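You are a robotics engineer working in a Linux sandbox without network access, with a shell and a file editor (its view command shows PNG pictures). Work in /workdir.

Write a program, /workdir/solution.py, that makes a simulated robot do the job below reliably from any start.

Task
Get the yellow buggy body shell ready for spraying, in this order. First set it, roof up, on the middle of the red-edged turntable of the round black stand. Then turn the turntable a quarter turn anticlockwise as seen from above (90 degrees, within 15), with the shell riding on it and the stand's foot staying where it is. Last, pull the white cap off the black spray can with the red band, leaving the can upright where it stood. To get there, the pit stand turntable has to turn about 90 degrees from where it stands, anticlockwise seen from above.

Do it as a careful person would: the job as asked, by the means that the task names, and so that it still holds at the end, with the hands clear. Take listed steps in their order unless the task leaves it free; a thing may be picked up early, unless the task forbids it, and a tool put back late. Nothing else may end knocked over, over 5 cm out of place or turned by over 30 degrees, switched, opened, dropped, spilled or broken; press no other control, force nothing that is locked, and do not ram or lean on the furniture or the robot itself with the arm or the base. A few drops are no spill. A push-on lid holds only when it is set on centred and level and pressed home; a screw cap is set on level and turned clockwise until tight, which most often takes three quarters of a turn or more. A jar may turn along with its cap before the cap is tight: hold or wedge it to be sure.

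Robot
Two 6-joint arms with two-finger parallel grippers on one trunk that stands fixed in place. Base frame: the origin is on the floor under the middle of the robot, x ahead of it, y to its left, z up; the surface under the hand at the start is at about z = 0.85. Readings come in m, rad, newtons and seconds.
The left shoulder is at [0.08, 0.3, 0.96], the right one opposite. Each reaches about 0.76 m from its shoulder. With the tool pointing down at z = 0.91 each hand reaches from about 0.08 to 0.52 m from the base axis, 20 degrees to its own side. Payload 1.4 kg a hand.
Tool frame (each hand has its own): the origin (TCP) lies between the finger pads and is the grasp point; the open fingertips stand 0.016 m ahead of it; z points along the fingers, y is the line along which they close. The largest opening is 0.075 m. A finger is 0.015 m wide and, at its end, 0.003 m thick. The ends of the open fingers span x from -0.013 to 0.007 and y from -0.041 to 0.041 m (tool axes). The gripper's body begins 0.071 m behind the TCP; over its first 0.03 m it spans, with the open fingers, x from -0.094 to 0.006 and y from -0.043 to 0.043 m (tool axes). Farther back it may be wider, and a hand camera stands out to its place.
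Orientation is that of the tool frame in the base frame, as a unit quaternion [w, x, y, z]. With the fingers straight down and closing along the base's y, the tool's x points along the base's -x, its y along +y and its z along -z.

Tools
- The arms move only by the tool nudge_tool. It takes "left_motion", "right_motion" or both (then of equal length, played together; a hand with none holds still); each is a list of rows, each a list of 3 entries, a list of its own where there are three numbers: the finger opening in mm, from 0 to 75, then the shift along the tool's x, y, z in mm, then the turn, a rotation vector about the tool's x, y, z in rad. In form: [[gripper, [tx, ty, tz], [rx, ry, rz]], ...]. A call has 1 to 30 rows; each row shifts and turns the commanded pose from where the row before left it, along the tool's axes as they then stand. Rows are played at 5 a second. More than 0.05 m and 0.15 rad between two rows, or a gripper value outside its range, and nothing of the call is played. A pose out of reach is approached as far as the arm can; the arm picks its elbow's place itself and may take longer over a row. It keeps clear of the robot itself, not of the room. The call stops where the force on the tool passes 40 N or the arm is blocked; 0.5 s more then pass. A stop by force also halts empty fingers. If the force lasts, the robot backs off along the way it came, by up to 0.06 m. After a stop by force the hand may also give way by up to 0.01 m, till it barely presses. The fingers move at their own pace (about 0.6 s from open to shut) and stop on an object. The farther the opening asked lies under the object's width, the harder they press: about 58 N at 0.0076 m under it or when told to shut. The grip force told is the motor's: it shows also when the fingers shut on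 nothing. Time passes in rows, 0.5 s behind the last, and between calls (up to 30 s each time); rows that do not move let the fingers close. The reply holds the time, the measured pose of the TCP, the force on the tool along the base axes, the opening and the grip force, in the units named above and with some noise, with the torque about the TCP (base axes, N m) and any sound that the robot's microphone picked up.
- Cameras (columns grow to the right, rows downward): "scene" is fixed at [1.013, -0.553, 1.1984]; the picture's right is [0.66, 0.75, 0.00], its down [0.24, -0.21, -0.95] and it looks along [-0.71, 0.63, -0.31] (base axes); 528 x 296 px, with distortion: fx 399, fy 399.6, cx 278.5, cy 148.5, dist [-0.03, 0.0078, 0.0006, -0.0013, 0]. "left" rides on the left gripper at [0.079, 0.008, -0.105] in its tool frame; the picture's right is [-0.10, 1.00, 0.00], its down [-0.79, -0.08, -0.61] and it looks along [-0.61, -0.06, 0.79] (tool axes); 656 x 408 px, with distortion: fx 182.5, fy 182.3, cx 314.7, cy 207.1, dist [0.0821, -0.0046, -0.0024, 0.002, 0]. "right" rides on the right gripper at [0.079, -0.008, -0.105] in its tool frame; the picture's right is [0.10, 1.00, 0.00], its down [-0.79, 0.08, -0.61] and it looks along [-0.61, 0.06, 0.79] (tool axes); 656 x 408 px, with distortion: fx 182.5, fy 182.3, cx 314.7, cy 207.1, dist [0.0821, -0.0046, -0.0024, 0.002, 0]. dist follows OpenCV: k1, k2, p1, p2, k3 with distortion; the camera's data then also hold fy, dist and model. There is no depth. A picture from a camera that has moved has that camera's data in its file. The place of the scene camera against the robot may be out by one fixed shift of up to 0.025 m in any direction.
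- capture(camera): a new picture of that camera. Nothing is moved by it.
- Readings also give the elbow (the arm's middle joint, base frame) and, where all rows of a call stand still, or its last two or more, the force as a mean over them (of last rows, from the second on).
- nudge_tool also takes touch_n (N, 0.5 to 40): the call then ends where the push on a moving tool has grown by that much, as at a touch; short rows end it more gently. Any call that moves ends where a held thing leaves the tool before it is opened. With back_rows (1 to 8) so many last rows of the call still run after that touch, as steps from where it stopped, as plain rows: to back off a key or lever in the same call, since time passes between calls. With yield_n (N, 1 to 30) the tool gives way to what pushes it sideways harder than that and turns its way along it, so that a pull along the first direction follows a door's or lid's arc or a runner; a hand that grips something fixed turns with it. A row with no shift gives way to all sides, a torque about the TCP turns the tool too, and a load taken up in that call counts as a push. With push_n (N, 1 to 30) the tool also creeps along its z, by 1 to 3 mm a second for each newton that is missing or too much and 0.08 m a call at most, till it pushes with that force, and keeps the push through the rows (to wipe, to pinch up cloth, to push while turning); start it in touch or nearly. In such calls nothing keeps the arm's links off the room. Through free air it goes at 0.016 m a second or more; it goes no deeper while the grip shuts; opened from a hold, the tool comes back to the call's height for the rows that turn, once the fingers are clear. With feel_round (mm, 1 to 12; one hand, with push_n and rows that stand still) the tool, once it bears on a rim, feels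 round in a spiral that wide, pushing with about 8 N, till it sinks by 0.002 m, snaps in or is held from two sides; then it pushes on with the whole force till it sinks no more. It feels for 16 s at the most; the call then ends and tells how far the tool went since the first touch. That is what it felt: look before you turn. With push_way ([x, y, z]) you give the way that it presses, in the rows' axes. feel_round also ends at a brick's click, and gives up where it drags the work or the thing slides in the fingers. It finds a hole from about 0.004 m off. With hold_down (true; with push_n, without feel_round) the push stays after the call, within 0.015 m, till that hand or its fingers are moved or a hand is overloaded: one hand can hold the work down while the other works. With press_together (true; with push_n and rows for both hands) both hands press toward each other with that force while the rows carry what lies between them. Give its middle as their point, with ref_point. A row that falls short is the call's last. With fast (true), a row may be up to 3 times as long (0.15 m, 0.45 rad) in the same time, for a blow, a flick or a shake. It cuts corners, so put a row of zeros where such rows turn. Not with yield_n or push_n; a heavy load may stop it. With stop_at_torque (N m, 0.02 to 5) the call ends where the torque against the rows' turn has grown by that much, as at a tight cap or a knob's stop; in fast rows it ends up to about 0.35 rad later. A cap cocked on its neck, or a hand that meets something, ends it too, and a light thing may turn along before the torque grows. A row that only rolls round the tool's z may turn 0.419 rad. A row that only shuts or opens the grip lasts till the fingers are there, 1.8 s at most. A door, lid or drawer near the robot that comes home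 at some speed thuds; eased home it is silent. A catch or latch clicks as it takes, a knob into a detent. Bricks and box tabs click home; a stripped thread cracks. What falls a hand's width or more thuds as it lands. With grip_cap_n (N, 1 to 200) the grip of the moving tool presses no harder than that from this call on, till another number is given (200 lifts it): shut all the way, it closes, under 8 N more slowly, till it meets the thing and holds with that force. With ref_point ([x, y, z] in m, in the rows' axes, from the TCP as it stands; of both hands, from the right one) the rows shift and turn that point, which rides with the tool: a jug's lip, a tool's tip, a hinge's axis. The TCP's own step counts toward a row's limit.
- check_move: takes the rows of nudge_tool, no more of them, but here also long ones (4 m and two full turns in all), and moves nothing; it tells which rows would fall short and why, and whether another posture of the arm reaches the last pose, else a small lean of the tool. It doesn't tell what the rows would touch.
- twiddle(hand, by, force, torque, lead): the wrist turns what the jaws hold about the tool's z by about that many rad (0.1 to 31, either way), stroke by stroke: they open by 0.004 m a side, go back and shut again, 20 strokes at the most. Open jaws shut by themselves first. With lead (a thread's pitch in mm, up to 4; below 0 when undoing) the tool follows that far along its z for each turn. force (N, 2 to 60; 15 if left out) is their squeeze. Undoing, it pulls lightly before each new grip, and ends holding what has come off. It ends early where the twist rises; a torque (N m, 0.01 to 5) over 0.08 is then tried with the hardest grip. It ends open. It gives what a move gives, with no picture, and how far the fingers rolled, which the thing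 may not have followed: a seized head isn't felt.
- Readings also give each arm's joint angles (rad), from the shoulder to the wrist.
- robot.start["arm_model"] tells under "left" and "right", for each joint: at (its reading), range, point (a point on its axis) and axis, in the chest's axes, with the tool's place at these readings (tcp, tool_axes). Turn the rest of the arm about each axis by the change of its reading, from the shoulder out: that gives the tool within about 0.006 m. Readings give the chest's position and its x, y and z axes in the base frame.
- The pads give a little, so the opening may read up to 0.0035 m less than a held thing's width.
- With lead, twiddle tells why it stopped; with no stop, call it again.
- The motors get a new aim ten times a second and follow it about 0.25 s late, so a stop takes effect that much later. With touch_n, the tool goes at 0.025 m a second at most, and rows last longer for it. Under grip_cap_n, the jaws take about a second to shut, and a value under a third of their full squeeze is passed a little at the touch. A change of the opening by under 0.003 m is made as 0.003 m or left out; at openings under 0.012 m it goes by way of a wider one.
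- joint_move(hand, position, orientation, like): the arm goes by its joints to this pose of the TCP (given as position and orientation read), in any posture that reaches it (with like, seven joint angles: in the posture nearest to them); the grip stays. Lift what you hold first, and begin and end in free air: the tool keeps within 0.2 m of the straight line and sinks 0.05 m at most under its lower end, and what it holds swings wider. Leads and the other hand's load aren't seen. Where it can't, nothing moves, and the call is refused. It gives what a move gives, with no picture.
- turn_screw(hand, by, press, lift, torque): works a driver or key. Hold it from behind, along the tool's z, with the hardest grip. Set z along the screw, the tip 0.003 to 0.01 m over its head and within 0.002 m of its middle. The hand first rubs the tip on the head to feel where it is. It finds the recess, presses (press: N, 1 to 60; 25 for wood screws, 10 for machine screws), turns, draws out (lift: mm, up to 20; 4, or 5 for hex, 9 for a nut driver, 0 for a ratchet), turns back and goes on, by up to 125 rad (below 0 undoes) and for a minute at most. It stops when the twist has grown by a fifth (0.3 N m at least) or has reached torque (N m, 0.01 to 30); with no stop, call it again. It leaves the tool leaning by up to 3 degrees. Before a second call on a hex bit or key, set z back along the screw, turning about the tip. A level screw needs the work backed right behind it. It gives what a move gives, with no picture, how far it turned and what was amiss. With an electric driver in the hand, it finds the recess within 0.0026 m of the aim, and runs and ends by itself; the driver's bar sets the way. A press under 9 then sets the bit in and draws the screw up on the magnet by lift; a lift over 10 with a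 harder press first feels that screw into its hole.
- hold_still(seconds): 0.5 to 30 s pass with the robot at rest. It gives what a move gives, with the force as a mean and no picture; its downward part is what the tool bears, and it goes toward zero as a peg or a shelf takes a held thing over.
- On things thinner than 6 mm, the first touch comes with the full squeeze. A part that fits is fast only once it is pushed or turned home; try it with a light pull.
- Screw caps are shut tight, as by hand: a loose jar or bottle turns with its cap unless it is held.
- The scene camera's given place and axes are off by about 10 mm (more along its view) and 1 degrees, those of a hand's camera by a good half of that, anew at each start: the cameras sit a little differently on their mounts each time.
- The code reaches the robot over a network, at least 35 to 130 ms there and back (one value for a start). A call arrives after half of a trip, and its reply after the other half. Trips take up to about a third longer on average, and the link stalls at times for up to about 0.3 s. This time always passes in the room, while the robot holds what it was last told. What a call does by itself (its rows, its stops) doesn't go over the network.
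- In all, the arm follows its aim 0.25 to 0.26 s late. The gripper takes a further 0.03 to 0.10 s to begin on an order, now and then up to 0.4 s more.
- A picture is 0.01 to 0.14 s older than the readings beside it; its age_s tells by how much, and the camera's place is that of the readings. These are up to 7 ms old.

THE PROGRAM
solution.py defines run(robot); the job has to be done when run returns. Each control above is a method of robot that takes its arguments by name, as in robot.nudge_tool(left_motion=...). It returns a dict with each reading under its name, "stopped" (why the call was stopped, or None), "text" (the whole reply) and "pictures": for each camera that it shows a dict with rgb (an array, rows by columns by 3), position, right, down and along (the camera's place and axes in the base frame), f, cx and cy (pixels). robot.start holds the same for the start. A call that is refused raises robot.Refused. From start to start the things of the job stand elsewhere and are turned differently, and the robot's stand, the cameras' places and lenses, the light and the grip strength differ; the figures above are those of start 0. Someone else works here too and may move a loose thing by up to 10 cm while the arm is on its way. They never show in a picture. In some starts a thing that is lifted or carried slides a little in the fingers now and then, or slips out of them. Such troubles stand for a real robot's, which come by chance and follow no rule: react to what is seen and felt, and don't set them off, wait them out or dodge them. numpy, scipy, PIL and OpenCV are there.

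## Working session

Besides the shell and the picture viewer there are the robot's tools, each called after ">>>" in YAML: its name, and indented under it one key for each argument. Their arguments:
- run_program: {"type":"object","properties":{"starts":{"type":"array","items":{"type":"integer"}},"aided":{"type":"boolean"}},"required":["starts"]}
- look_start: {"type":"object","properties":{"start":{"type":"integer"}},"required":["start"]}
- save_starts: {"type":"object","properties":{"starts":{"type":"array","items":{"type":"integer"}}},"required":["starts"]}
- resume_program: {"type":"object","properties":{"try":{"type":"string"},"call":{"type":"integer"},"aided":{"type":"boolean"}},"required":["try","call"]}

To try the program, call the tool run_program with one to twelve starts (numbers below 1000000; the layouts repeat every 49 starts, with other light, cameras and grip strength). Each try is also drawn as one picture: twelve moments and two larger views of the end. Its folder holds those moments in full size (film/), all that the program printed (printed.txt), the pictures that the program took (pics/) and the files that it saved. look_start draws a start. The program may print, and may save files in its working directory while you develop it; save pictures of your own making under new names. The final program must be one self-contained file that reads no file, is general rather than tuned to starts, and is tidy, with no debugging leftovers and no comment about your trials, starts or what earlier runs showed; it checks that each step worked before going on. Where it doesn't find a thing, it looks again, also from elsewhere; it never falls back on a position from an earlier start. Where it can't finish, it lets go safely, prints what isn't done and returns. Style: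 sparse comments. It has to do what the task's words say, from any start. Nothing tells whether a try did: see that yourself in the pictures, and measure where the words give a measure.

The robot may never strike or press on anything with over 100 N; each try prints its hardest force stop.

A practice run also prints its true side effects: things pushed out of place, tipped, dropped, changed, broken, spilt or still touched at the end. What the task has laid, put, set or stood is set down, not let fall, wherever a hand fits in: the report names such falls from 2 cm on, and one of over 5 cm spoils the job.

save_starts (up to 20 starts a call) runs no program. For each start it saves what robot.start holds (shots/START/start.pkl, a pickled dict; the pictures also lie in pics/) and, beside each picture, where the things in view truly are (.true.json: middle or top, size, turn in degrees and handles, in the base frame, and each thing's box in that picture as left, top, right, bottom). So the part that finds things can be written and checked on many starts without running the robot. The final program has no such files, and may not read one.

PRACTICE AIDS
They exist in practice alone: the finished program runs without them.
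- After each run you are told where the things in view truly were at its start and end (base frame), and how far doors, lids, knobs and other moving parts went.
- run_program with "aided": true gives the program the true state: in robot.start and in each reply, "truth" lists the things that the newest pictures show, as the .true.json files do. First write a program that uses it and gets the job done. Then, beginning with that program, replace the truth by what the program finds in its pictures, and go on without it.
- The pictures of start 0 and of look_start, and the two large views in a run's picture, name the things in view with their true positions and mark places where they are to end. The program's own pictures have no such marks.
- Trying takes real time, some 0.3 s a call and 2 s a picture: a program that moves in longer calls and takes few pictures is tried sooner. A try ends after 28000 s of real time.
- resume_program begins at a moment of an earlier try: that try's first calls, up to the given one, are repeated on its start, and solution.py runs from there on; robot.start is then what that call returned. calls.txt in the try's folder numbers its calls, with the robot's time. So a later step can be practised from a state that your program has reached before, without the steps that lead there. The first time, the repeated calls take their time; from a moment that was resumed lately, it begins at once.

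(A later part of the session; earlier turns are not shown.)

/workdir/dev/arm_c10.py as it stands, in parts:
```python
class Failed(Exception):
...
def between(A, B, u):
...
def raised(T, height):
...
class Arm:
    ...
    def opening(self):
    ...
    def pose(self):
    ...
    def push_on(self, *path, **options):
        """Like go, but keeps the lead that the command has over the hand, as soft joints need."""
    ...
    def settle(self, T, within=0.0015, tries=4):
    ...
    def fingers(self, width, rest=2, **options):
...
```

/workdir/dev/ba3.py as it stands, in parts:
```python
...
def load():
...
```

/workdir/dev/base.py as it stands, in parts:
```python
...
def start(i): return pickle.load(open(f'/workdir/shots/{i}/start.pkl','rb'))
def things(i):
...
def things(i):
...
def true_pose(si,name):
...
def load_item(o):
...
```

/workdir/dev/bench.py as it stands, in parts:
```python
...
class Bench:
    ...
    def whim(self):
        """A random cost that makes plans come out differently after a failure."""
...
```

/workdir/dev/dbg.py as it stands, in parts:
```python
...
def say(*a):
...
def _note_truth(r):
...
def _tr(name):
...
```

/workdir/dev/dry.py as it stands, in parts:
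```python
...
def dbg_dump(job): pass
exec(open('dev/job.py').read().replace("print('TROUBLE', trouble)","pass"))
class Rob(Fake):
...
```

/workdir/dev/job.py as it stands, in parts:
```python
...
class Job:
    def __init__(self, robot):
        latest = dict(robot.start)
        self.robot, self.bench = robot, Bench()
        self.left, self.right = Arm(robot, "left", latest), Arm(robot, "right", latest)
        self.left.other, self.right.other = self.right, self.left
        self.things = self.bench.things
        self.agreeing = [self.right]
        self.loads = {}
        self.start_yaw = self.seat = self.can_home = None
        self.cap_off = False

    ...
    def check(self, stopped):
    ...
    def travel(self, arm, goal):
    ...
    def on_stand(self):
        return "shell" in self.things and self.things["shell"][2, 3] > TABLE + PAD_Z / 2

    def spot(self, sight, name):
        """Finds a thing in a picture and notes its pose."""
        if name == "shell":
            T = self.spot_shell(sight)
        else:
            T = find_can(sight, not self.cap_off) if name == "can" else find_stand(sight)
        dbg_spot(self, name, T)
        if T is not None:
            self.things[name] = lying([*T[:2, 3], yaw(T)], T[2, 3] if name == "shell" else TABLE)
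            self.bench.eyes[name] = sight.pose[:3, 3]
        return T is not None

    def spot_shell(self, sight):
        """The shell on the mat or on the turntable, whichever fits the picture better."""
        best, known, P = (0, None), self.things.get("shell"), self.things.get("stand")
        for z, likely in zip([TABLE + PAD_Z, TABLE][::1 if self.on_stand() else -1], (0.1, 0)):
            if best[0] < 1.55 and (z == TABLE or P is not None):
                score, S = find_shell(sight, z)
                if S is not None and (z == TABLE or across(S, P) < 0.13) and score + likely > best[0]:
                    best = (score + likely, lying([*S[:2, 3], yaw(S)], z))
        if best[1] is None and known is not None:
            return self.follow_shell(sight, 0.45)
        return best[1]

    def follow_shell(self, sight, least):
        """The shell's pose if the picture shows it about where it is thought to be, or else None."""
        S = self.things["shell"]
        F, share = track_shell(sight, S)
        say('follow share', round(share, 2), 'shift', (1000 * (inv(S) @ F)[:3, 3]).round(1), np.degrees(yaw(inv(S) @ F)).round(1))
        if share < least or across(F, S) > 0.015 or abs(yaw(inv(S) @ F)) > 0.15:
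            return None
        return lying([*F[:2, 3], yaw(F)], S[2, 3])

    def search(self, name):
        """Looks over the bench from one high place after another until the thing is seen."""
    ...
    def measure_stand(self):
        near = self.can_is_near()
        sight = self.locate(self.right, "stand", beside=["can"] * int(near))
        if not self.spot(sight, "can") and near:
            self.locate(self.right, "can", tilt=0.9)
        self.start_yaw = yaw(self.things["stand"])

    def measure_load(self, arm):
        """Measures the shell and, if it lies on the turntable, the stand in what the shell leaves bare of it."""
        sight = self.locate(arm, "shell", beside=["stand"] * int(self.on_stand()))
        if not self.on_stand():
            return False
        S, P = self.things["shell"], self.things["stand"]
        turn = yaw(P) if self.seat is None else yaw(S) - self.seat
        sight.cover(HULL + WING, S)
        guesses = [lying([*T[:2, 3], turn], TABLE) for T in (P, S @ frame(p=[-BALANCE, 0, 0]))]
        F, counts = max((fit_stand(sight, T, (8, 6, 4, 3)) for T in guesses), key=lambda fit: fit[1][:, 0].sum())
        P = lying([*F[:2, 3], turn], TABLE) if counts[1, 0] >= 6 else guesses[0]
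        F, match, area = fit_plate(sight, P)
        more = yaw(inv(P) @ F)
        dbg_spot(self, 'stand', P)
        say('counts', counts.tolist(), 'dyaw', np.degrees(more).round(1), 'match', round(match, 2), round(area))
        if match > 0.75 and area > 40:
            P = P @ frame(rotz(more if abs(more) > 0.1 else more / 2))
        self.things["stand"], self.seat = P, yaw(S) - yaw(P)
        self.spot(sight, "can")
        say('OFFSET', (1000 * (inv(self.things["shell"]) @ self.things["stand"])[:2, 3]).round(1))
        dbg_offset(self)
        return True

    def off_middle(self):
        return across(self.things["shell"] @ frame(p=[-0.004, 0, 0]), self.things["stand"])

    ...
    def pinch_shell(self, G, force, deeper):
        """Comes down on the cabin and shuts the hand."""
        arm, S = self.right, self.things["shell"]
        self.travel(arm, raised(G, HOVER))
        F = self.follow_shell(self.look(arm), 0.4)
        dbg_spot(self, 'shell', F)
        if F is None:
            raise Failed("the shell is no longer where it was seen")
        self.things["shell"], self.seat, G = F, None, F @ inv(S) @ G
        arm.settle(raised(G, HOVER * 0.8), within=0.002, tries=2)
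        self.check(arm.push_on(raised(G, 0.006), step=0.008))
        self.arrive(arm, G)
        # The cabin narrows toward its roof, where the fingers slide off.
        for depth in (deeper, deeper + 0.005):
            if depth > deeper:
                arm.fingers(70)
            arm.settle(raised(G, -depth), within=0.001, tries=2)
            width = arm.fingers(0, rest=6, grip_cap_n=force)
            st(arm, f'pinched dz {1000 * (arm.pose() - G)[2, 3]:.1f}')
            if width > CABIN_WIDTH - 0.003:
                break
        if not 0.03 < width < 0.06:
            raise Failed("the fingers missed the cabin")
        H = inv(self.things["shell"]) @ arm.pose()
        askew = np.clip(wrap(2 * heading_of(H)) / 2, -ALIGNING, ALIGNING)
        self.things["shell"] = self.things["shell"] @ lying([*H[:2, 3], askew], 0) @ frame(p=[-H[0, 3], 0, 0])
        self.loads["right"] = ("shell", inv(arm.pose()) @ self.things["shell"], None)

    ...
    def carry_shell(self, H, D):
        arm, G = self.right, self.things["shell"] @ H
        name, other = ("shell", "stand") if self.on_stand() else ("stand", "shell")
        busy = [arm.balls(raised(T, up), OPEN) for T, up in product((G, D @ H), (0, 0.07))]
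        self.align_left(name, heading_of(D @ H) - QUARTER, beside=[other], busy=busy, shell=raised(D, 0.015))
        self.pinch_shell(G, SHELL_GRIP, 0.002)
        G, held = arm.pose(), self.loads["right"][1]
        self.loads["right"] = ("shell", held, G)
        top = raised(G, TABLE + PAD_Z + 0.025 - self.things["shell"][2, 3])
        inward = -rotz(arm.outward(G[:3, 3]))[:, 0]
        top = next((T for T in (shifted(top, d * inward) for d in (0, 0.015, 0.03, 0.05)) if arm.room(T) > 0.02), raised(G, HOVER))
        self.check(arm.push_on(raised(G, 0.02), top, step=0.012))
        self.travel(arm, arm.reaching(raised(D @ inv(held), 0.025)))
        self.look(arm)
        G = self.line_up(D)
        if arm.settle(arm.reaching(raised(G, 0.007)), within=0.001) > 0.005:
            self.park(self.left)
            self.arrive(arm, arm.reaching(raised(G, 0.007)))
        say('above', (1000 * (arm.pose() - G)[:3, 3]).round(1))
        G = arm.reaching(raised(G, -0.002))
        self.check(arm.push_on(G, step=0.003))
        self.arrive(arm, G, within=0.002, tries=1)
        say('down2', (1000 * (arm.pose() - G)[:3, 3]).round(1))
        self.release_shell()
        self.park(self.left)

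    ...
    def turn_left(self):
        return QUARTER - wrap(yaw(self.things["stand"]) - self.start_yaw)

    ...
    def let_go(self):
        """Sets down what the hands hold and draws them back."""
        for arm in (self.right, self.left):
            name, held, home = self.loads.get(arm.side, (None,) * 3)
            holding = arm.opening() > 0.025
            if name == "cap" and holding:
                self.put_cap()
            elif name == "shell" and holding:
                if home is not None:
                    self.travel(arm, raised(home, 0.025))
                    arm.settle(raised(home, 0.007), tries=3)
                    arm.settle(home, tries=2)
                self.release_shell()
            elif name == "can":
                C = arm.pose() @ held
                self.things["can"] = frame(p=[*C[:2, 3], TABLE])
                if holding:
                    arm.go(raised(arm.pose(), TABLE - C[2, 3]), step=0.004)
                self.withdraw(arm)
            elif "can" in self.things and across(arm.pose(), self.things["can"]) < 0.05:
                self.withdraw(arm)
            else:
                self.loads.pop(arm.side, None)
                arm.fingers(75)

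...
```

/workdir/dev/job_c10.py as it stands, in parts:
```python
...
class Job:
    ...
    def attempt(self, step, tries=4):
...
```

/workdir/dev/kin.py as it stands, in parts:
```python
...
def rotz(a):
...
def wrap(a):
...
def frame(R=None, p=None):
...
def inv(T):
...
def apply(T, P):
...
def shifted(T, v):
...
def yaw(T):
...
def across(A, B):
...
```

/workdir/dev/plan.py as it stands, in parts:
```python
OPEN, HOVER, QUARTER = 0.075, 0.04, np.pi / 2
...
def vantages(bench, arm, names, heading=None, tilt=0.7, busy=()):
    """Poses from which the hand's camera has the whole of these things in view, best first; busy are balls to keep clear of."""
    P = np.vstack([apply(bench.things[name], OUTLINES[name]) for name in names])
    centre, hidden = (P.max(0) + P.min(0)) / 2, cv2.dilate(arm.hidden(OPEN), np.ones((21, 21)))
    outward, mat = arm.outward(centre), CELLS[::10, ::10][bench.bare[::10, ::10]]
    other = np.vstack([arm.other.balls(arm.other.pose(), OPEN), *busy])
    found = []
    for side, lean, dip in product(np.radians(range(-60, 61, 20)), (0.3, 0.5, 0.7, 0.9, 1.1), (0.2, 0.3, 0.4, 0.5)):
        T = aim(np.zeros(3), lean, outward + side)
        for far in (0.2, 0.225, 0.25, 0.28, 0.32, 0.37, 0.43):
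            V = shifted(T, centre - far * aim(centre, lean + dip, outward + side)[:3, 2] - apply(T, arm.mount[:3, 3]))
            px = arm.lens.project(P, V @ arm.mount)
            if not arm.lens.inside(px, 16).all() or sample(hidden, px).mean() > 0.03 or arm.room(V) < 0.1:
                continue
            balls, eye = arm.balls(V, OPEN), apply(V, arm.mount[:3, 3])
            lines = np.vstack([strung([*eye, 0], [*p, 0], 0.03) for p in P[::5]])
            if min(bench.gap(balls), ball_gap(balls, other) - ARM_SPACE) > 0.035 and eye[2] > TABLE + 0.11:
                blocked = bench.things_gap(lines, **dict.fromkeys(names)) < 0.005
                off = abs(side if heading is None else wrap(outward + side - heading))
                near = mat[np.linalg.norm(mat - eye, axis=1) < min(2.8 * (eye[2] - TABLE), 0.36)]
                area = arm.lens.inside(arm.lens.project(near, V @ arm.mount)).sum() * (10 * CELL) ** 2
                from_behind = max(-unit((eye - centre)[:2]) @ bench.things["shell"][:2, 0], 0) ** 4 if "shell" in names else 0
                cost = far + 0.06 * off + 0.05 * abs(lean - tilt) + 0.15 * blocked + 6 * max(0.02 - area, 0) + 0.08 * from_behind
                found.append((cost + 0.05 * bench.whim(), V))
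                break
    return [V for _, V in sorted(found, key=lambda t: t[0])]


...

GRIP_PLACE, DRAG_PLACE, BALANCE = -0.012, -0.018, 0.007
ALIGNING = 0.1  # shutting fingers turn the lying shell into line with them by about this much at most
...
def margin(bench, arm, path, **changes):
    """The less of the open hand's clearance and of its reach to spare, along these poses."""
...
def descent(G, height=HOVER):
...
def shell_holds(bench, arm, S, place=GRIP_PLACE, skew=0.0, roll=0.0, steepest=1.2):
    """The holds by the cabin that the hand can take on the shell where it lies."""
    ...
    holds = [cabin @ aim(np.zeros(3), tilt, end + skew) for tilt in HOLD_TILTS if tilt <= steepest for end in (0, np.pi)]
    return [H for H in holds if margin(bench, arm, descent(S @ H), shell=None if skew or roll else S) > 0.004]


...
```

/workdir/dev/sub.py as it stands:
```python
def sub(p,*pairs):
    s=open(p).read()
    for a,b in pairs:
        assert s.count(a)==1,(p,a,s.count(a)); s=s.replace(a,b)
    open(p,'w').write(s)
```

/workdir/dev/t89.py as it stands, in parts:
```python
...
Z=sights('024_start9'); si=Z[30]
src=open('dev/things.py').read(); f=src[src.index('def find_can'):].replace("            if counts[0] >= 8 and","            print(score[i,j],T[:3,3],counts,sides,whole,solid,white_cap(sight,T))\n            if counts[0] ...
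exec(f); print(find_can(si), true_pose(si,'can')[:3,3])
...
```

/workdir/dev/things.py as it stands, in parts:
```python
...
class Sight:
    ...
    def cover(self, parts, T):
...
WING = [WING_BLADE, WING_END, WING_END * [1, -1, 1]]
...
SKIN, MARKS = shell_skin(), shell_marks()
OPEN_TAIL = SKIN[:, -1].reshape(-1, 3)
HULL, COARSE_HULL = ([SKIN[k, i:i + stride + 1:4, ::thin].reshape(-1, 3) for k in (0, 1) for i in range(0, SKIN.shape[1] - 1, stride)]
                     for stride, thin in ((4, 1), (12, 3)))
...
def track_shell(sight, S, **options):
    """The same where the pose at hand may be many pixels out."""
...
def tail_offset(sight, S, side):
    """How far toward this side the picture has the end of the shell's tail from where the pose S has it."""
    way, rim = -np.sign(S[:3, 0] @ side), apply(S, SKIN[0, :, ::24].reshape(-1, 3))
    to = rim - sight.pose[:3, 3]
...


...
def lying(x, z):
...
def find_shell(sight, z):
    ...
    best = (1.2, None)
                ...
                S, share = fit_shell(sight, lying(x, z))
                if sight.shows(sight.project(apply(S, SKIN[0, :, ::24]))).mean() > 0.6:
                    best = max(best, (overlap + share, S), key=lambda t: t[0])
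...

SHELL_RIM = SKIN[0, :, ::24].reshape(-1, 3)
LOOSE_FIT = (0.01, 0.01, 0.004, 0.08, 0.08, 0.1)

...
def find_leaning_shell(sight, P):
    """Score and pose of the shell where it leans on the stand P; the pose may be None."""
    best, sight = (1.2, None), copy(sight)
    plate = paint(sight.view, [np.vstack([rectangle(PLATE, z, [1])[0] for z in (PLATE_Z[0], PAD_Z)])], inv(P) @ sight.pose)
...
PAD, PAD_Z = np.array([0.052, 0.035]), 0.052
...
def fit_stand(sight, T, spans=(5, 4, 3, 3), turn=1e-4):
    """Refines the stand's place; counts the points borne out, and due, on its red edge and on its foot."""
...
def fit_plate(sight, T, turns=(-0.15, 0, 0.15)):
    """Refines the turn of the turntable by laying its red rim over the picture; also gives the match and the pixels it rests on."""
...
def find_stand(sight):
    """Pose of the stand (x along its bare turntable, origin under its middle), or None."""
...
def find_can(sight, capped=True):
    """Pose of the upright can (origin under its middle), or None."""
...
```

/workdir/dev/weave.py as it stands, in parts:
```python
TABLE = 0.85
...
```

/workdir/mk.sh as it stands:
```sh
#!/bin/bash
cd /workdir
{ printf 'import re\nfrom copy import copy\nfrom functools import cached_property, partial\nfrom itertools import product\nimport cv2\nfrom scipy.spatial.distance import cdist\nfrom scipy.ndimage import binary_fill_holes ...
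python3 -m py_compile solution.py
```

View /workdir/v/a.png

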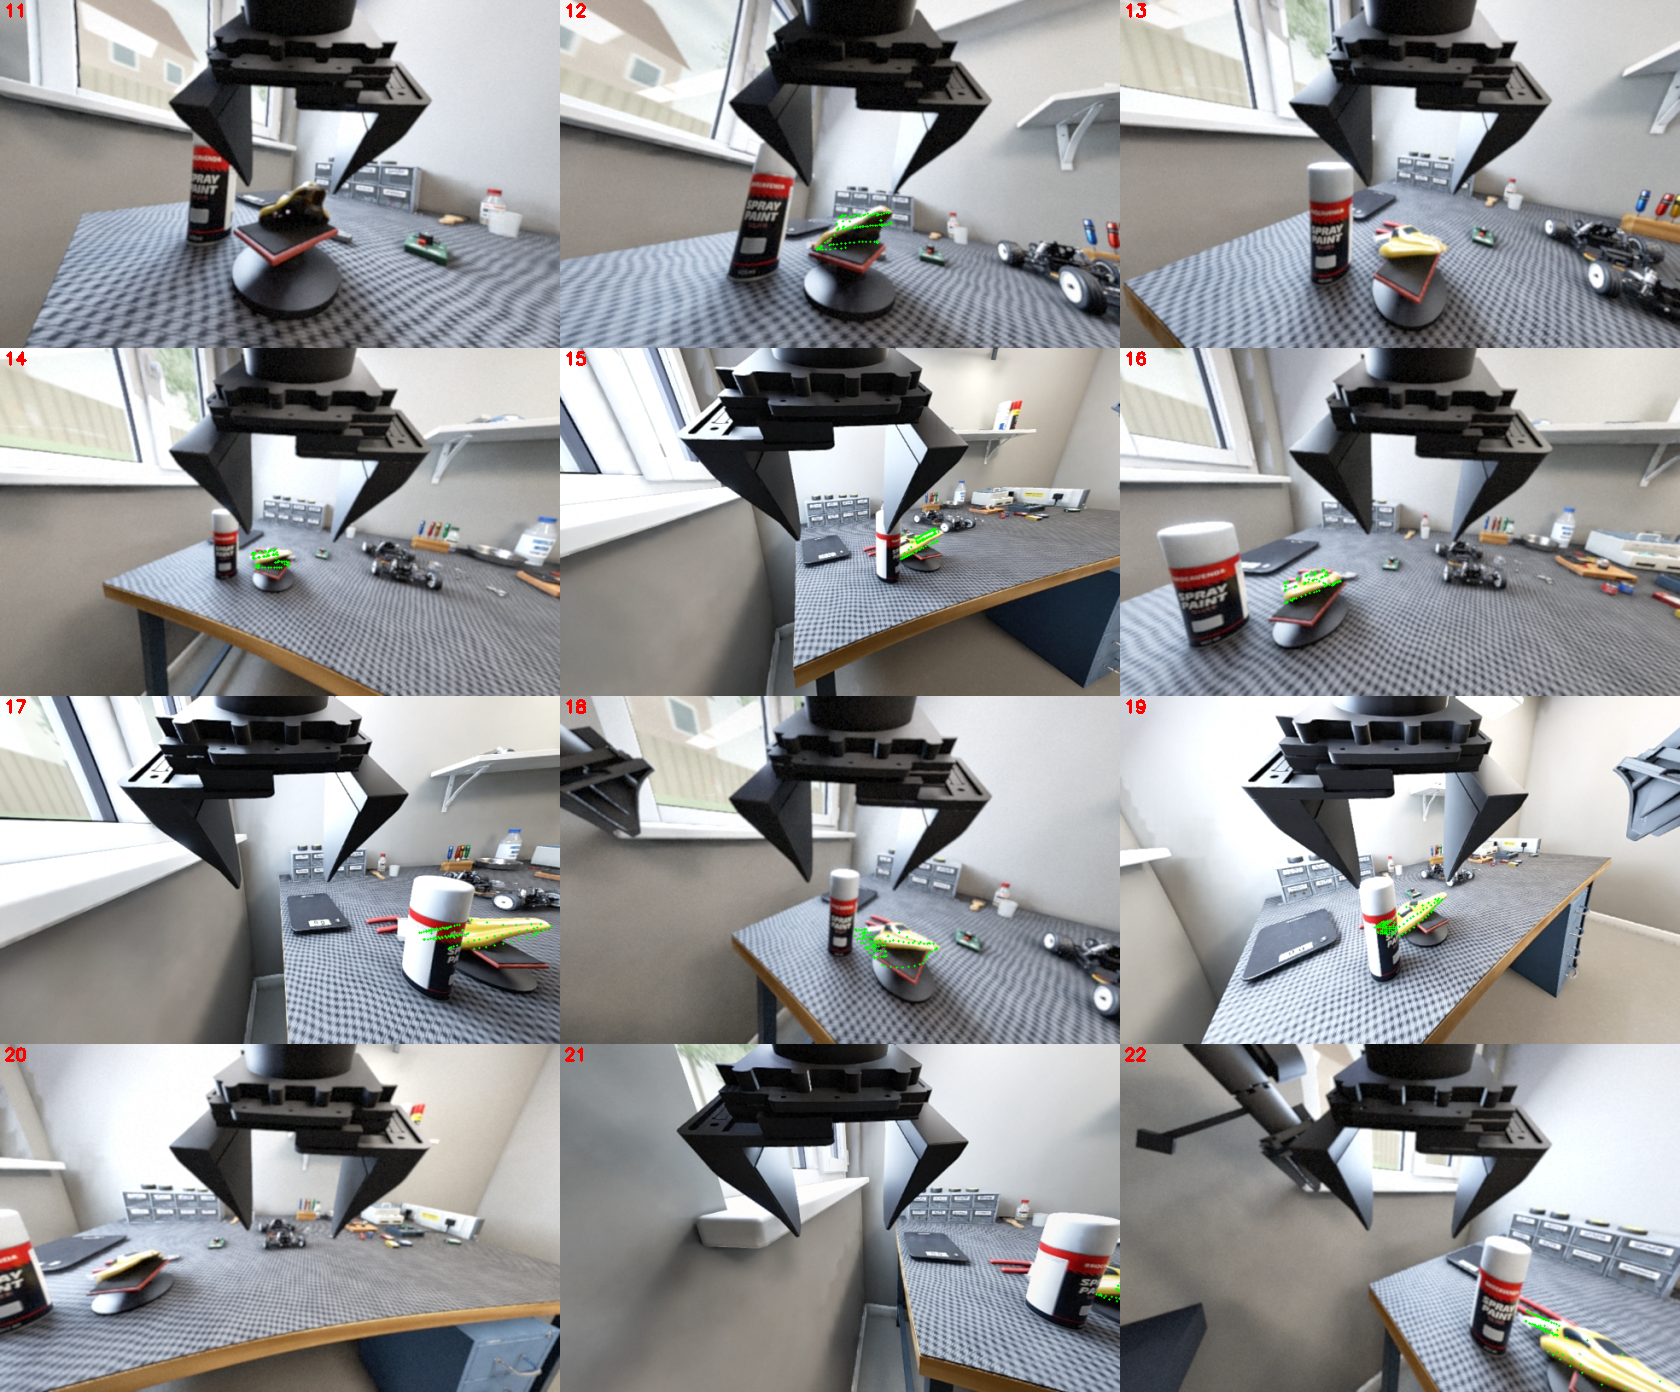

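```bash
cd /workdir; export OMP_NUM_THREADS=1; python3 - <<'E'
import sys; sys.path.insert(0,'dev')
from sub import sub
sub('dev/things.py', ('best, sight = (1.2, None), copy(sight)','best, sight = (1.55, None), copy(sight)'),
 ('''way, rim = -np.sign(S[:3, 0] @ side), apply(S, SKIN[0, :, ::24].reshape(-1, 3))''','''way, rim = -np.sign(S[:3, 0] @ side), apply(S, SHELL_RIM)'''),
 ('''SHELL_RIM = SKIN[0, :, ::24].reshape(-1, 3)
LOOSE_FIT''','LOOSE_FIT'),
 ('''OPEN_TAIL = SKIN[:, -1].reshape(-1, 3)''','''SHELL_RIM, OPEN_TAIL = SKIN[0, :, ::24].reshape(-1, 3), SKIN[:, -1].reshape(-1, 3)'''),
 ('''apply(S, SKIN[0, :, ::24]))).mean()''','''apply(S, SHELL_RIM))).mean()'''))
sub('dev/plan.py', ('-0.012, -0.018, 0.007','-0.012, -0.018, 0.011'),
 ('margin(bench, arm, descent(S @ H), shell=None if','margin(bench, arm, [S @ T for T in descent(H)], shell=None if'),
 ('''                found.append((cost + 0.05 * bench.whim(), V))''','''                found.append((cost + 0.05 * bench.whim() + 2 * bench.doubt * max(TABLE + 0.17 - eye[2], 0), V))'''))
sub('dev/job.py',
 ('self.start_yaw = self.seat = self.can_home = None','self.unturned = self.seat = self.can_home = None'),
 ('''        return "shell" in self.things and self.things["shell"][2, 3] > TABLE + PAD_Z / 2
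''','''        return "shell" in self.things and self.things["shell"][2, 3] > TABLE + PAD_Z - 0.005 and not self.leans()

    def leans(self):
        return self.things["shell"][2, 2] < 0.999
'''),
 ('''        if name == "shell":
            T = self.spot_shell(sight)
        else:
            T = find_can(sight, not self.cap_off) if name == "can" else find_stand(sight)
''','''        T = {"shell": self.spot_shell, "stand": self.spot_stand, "can": partial(find_can, capped=not self.cap_off)}[name](sight)
'''),
 ('''self.things[name] = lying([*T[:2, 3], yaw(T)], T[2, 3] if name == "shell" else TABLE)''','''self.things[name] = T if name == "shell" else lying([*T[:2, 3], yaw(T)], TABLE)'''),
 ('''"""The shell on the mat or on the turntable, whichever fits the picture better."""''','''"""The shell on the mat, on the turntable or leaning on it, whichever fits the picture best."""'''),
 ('''        if best[1] is None and known is not None:
''','''        if best[0] < 1.55 and P is not None:
            score, S = find_leaning_shell(sight, P)
            say('  leaning', round(score, 2), round(best[0], 2))
            if S is not None and score > best[0] + 0.1:
                return S
        if best[1] is None and known is not None:
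'''),
 ('''        F, share = track_shell(sight, S)
''','''        F, share = track_shell(sight, S, sigma=LOOSE_FIT) if self.leans() else track_shell(sight, S)
'''),
 ('''        return lying([*F[:2, 3], yaw(F)], S[2, 3])

''','''        return F if self.leans() else lying([*F[:2, 3], yaw(F)], S[2, 3])

    def spot_stand(self, sight):
        P, S = self.things.get("stand"), self.things.get("shell")
        F = self.follow_stand(sight) if P is not None and S is not None and across(S, P) < 0.13 else None
        if F is None:
            F = find_stand(sight)
        # The turntable looks the same after half a turn.
        return F if F is None or P is None or np.cos(yaw(F) - yaw(P)) > 0 else F @ frame(rotz(np.pi))

    def follow_stand(self, sight):
        """The stand's pose from what the shell leaves bare of it."""
        S, P, riding = self.things["shell"], self.things["stand"], self.on_stand()
        turn = yaw(S) - self.seat if riding and self.seat is not None else yaw(P)
        sight = copy(sight)
        sight.cover(HULL + WING, S)
        guesses = [lying([*T[:2, 3], turn], TABLE) for T in [P] + [S @ frame(p=[-BALANCE, 0, 0])] * riding]
        F, counts = max((fit_stand(sight, T, (8, 6, 4, 3)) for T in guesses), key=lambda fit: fit[1][:, 0].sum())
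        if counts[1, 0] < 6 and not riding:
            return None
        P = lying([*F[:2, 3], turn], TABLE) if counts[1, 0] >= 6 else guesses[0]
        F, match, area = fit_plate(sight, P)
        more = yaw(inv(P) @ F)
        say('counts', counts.tolist(), 'dyaw', np.degrees(more).round(1), 'match', round(match, 2), round(area))
        if match > 0.75 and area > 40:
            P = P @ frame(rotz(more if abs(more) > 0.1 else more / 2))
        self.seat = yaw(S) - yaw(P) if riding else None
        return P

'''),
 ('''        self.start_yaw = yaw(self.things["stand"])
''','''        if self.unturned is None or across(self.unturned, self.things["stand"]) > 0.02:
            self.unturned = self.things["stand"]
'''),
 ('wrap(yaw(self.things["stand"]) - self.start_yaw)','wrap(yaw(self.things["stand"]) - yaw(self.unturned))'),
 ('''frame(p=[-0.004, 0, 0]), self.things["stand"])''','''frame(p=[-0.007, 0, 0]), self.things["stand"])'''),
 ('''            if not self.on_stand():
                self.measure_stand()
            if self.measure_load(right) and self.off_middle() < 0.009:
                return
''','''            expected = self.on_stand()
            if not expected:
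                self.measure_stand()
            if self.measure_load(right) and self.off_middle() < 0.011:
                return
            if expected and not self.on_stand():
                continue
'''),
 ('''        self.travel(arm, raised(G, HOVER))
        F = self.follow_shell''','''        over = lambda G, height: shifted(G, height * S[:3, 2])
        self.travel(arm, over(G, HOVER))
        F = self.follow_shell'''),
 ('''        arm.settle(raised(G, HOVER * 0.8), within=0.002, tries=2)
        self.check(arm.push_on(raised(G, 0.006), step=0.008))''','''        arm.settle(over(G, HOVER * 0.8), within=0.002, tries=2)
        self.check(arm.push_on(over(G, 0.006), step=0.008))'''),
 ('arm.settle(raised(G, -depth), within=0.001, tries=2)','arm.settle(over(G, -depth), within=0.001, tries=2)'),
 ('top = raised(G, TABLE + PAD_Z + 0.025 - self.things["shell"][2, 3])','top = raised(G, TABLE + PAD_Z + 0.025 - apply(self.things["shell"], SHELL_RIM)[:, 2].min())'),
 ('holding = arm.opening() > 0.025','holding = name is not None and arm.fingers(0, rest=4) > 0.025'),
)
s=open('dev/job.py').read()
a=s.index('        if not self.on_stand():\n            return False\n        S, P = self.things["shell"], self.things["stand"]\n        turn')
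b=s.index('        self.spot(sight, "can")\n        say(\'OFFSET\'')
s=s[:a]+'        if not self.on_stand():\n            return False\n        self.spot(sight, "stand")\n'+s[b:]
open('dev/job.py','w').write(s)
E
grep -n "def find_can" dev/things.py; grep -n "def measure_load" -A14 dev/job.py; cat dev/t100.py; ./mk.sh job
```

```text
437:def find_can(sight, capped=True):
212:    def measure_load(self, arm):
213-        """Measures the shell and, if it lies on the turntable, the stand in what the shell leaves bare of it."""
214-        sight = self.locate(arm, "shell", beside=["stand"] * int(self.on_stand()))
215-        if not self.on_stand():
216-            return False
217-        self.spot(sight, "stand")
218-        self.spot(sight, "can")
219-        say('OFFSET', (1000 * (inv(self.things["shell"]) @ self.things["stand"])[:2, 3]).round(1))
220-        dbg_offset(self)
221-        return True
222-
223-    def off_middle(self):
224-        return across(self.things["shell"] @ frame(p=[-0.007, 0, 0]), self.things["stand"])
225-
226-    def set_shell(self):
exec(open('/workdir/dev/base.py').read())
part=int(sys.argv[1]); A=pickle.load(open('/workdir/dev/set.pkl','rb')); seen=set(); rows=[]; c=0
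for n,o in enumerate(A):
    z=o[3]; t=z['truth']['buggy body shell']; sh=np.array(t['centre'])
    if t['tilt']>2 or min(abs(sh[2]-.924),abs(sh[2]-.872))>.002 or z['opening']<0.07 or np.linalg.norm(sh-z['pose'][:3,3])>0.5: continue
    key=(o[0].split('start')[1],tuple((z['pose'][:3,3]/0.08).round()),round(t['yaw']/30))
    if key in seen: continue
    si=load_item(o); S=true_pose(si,'shell')
    if si.shows(si.project(apply(S,OUTLINES['shell'])),8).mean()<0.95: continue
    seen.add(key); c+=1
    if c%2!=part: continue
    up=sh[2]>.9; t0=time.time(); (a,T),(b,W)=find_shell(si,TABLE+PAD_Z*up),find_shell(si,TABLE+PAD_Z*(1-up))
    rows.append((n,up,np.degrees(np.arctan2(*apply(inv(S),si.pose[:3,3])[1::-1])),np.linalg.norm(sh-z['pose'][:3,3]),a,b,np.nan if T is None else across(T,S)*1000,np.nan if T is None else np.degrees(wrap(yaw(T)-yaw(S))),time.time()-t0))
np.save(f'/workdir/dev/sh{part}.npy',np.array(rows))
```

```bash
cd /workdir; export OMP_NUM_THREADS=1; cat > dev/t113.py <<'E'
exec(open('/workdir/dev/base.py').read())
part=int(sys.argv[1]); A=pickle.load(open('/workdir/dev/set.pkl','rb'))
rows=np.load(f'/workdir/dev/sh{part}.npy'); c=0
for r in rows:
    if r[4]<1.55 and r[1]:
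        si=load_item(A[int(r[0])]); sc,S=find_leaning_shell(si,true_pose(si,'stand')); c+=1
        if S is not None: print(A[int(r[0])][:2],'flat',r[4].round(2),'leaning',round(sc,2),np.degrees(np.arccos(S[2,2])).round())
print(part,len(rows),c)
E
(python3 dev/t113.py 0 & python3 dev/t113.py 1; wait)
```

```text
0 75 21
1 75 25
```

```bash
cd /workdir; cat > dev/probe12.py <<'E'
_travel = Job.travel
_DROPPED = []
def _dropping(self, arm, goal):
    if self.loads.get(arm.side, [0])[0] == 'shell' and not _DROPPED:
        _DROPPED.append(1)
        rng = np.random.default_rng(int(1e4 * abs(self.robot.start['right_force'][0]) + 1e3 * abs(self.robot.start['left_force'][1])))
        d = rng.uniform(0.025, 0.085); A = arm.pose()
        _travel(self, arm, between(A, raised(goal, 0.01), max(1 - d / across(A, goal), 0.1)))
        arm.fingers(60); arm.push_on(raised(arm.pose(), 0.03)); arm.fingers(0)
        _note_truth(self.robot.capture(camera='scene')); print('dropped at', round(d, 3), _tr('shell'), _tr('stand'))
        raise Failed('test drop')
    return _travel(self, arm, goal)
Job.travel = _dropping
def run(robot):
    job = Job(robot)
    try:
        job.attempt(job.survey); job.attempt(job.set_shell)
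    except Failed as e: print('FAILED', e)
E
./mk.sh job probe12
```

```text
(no output)
```

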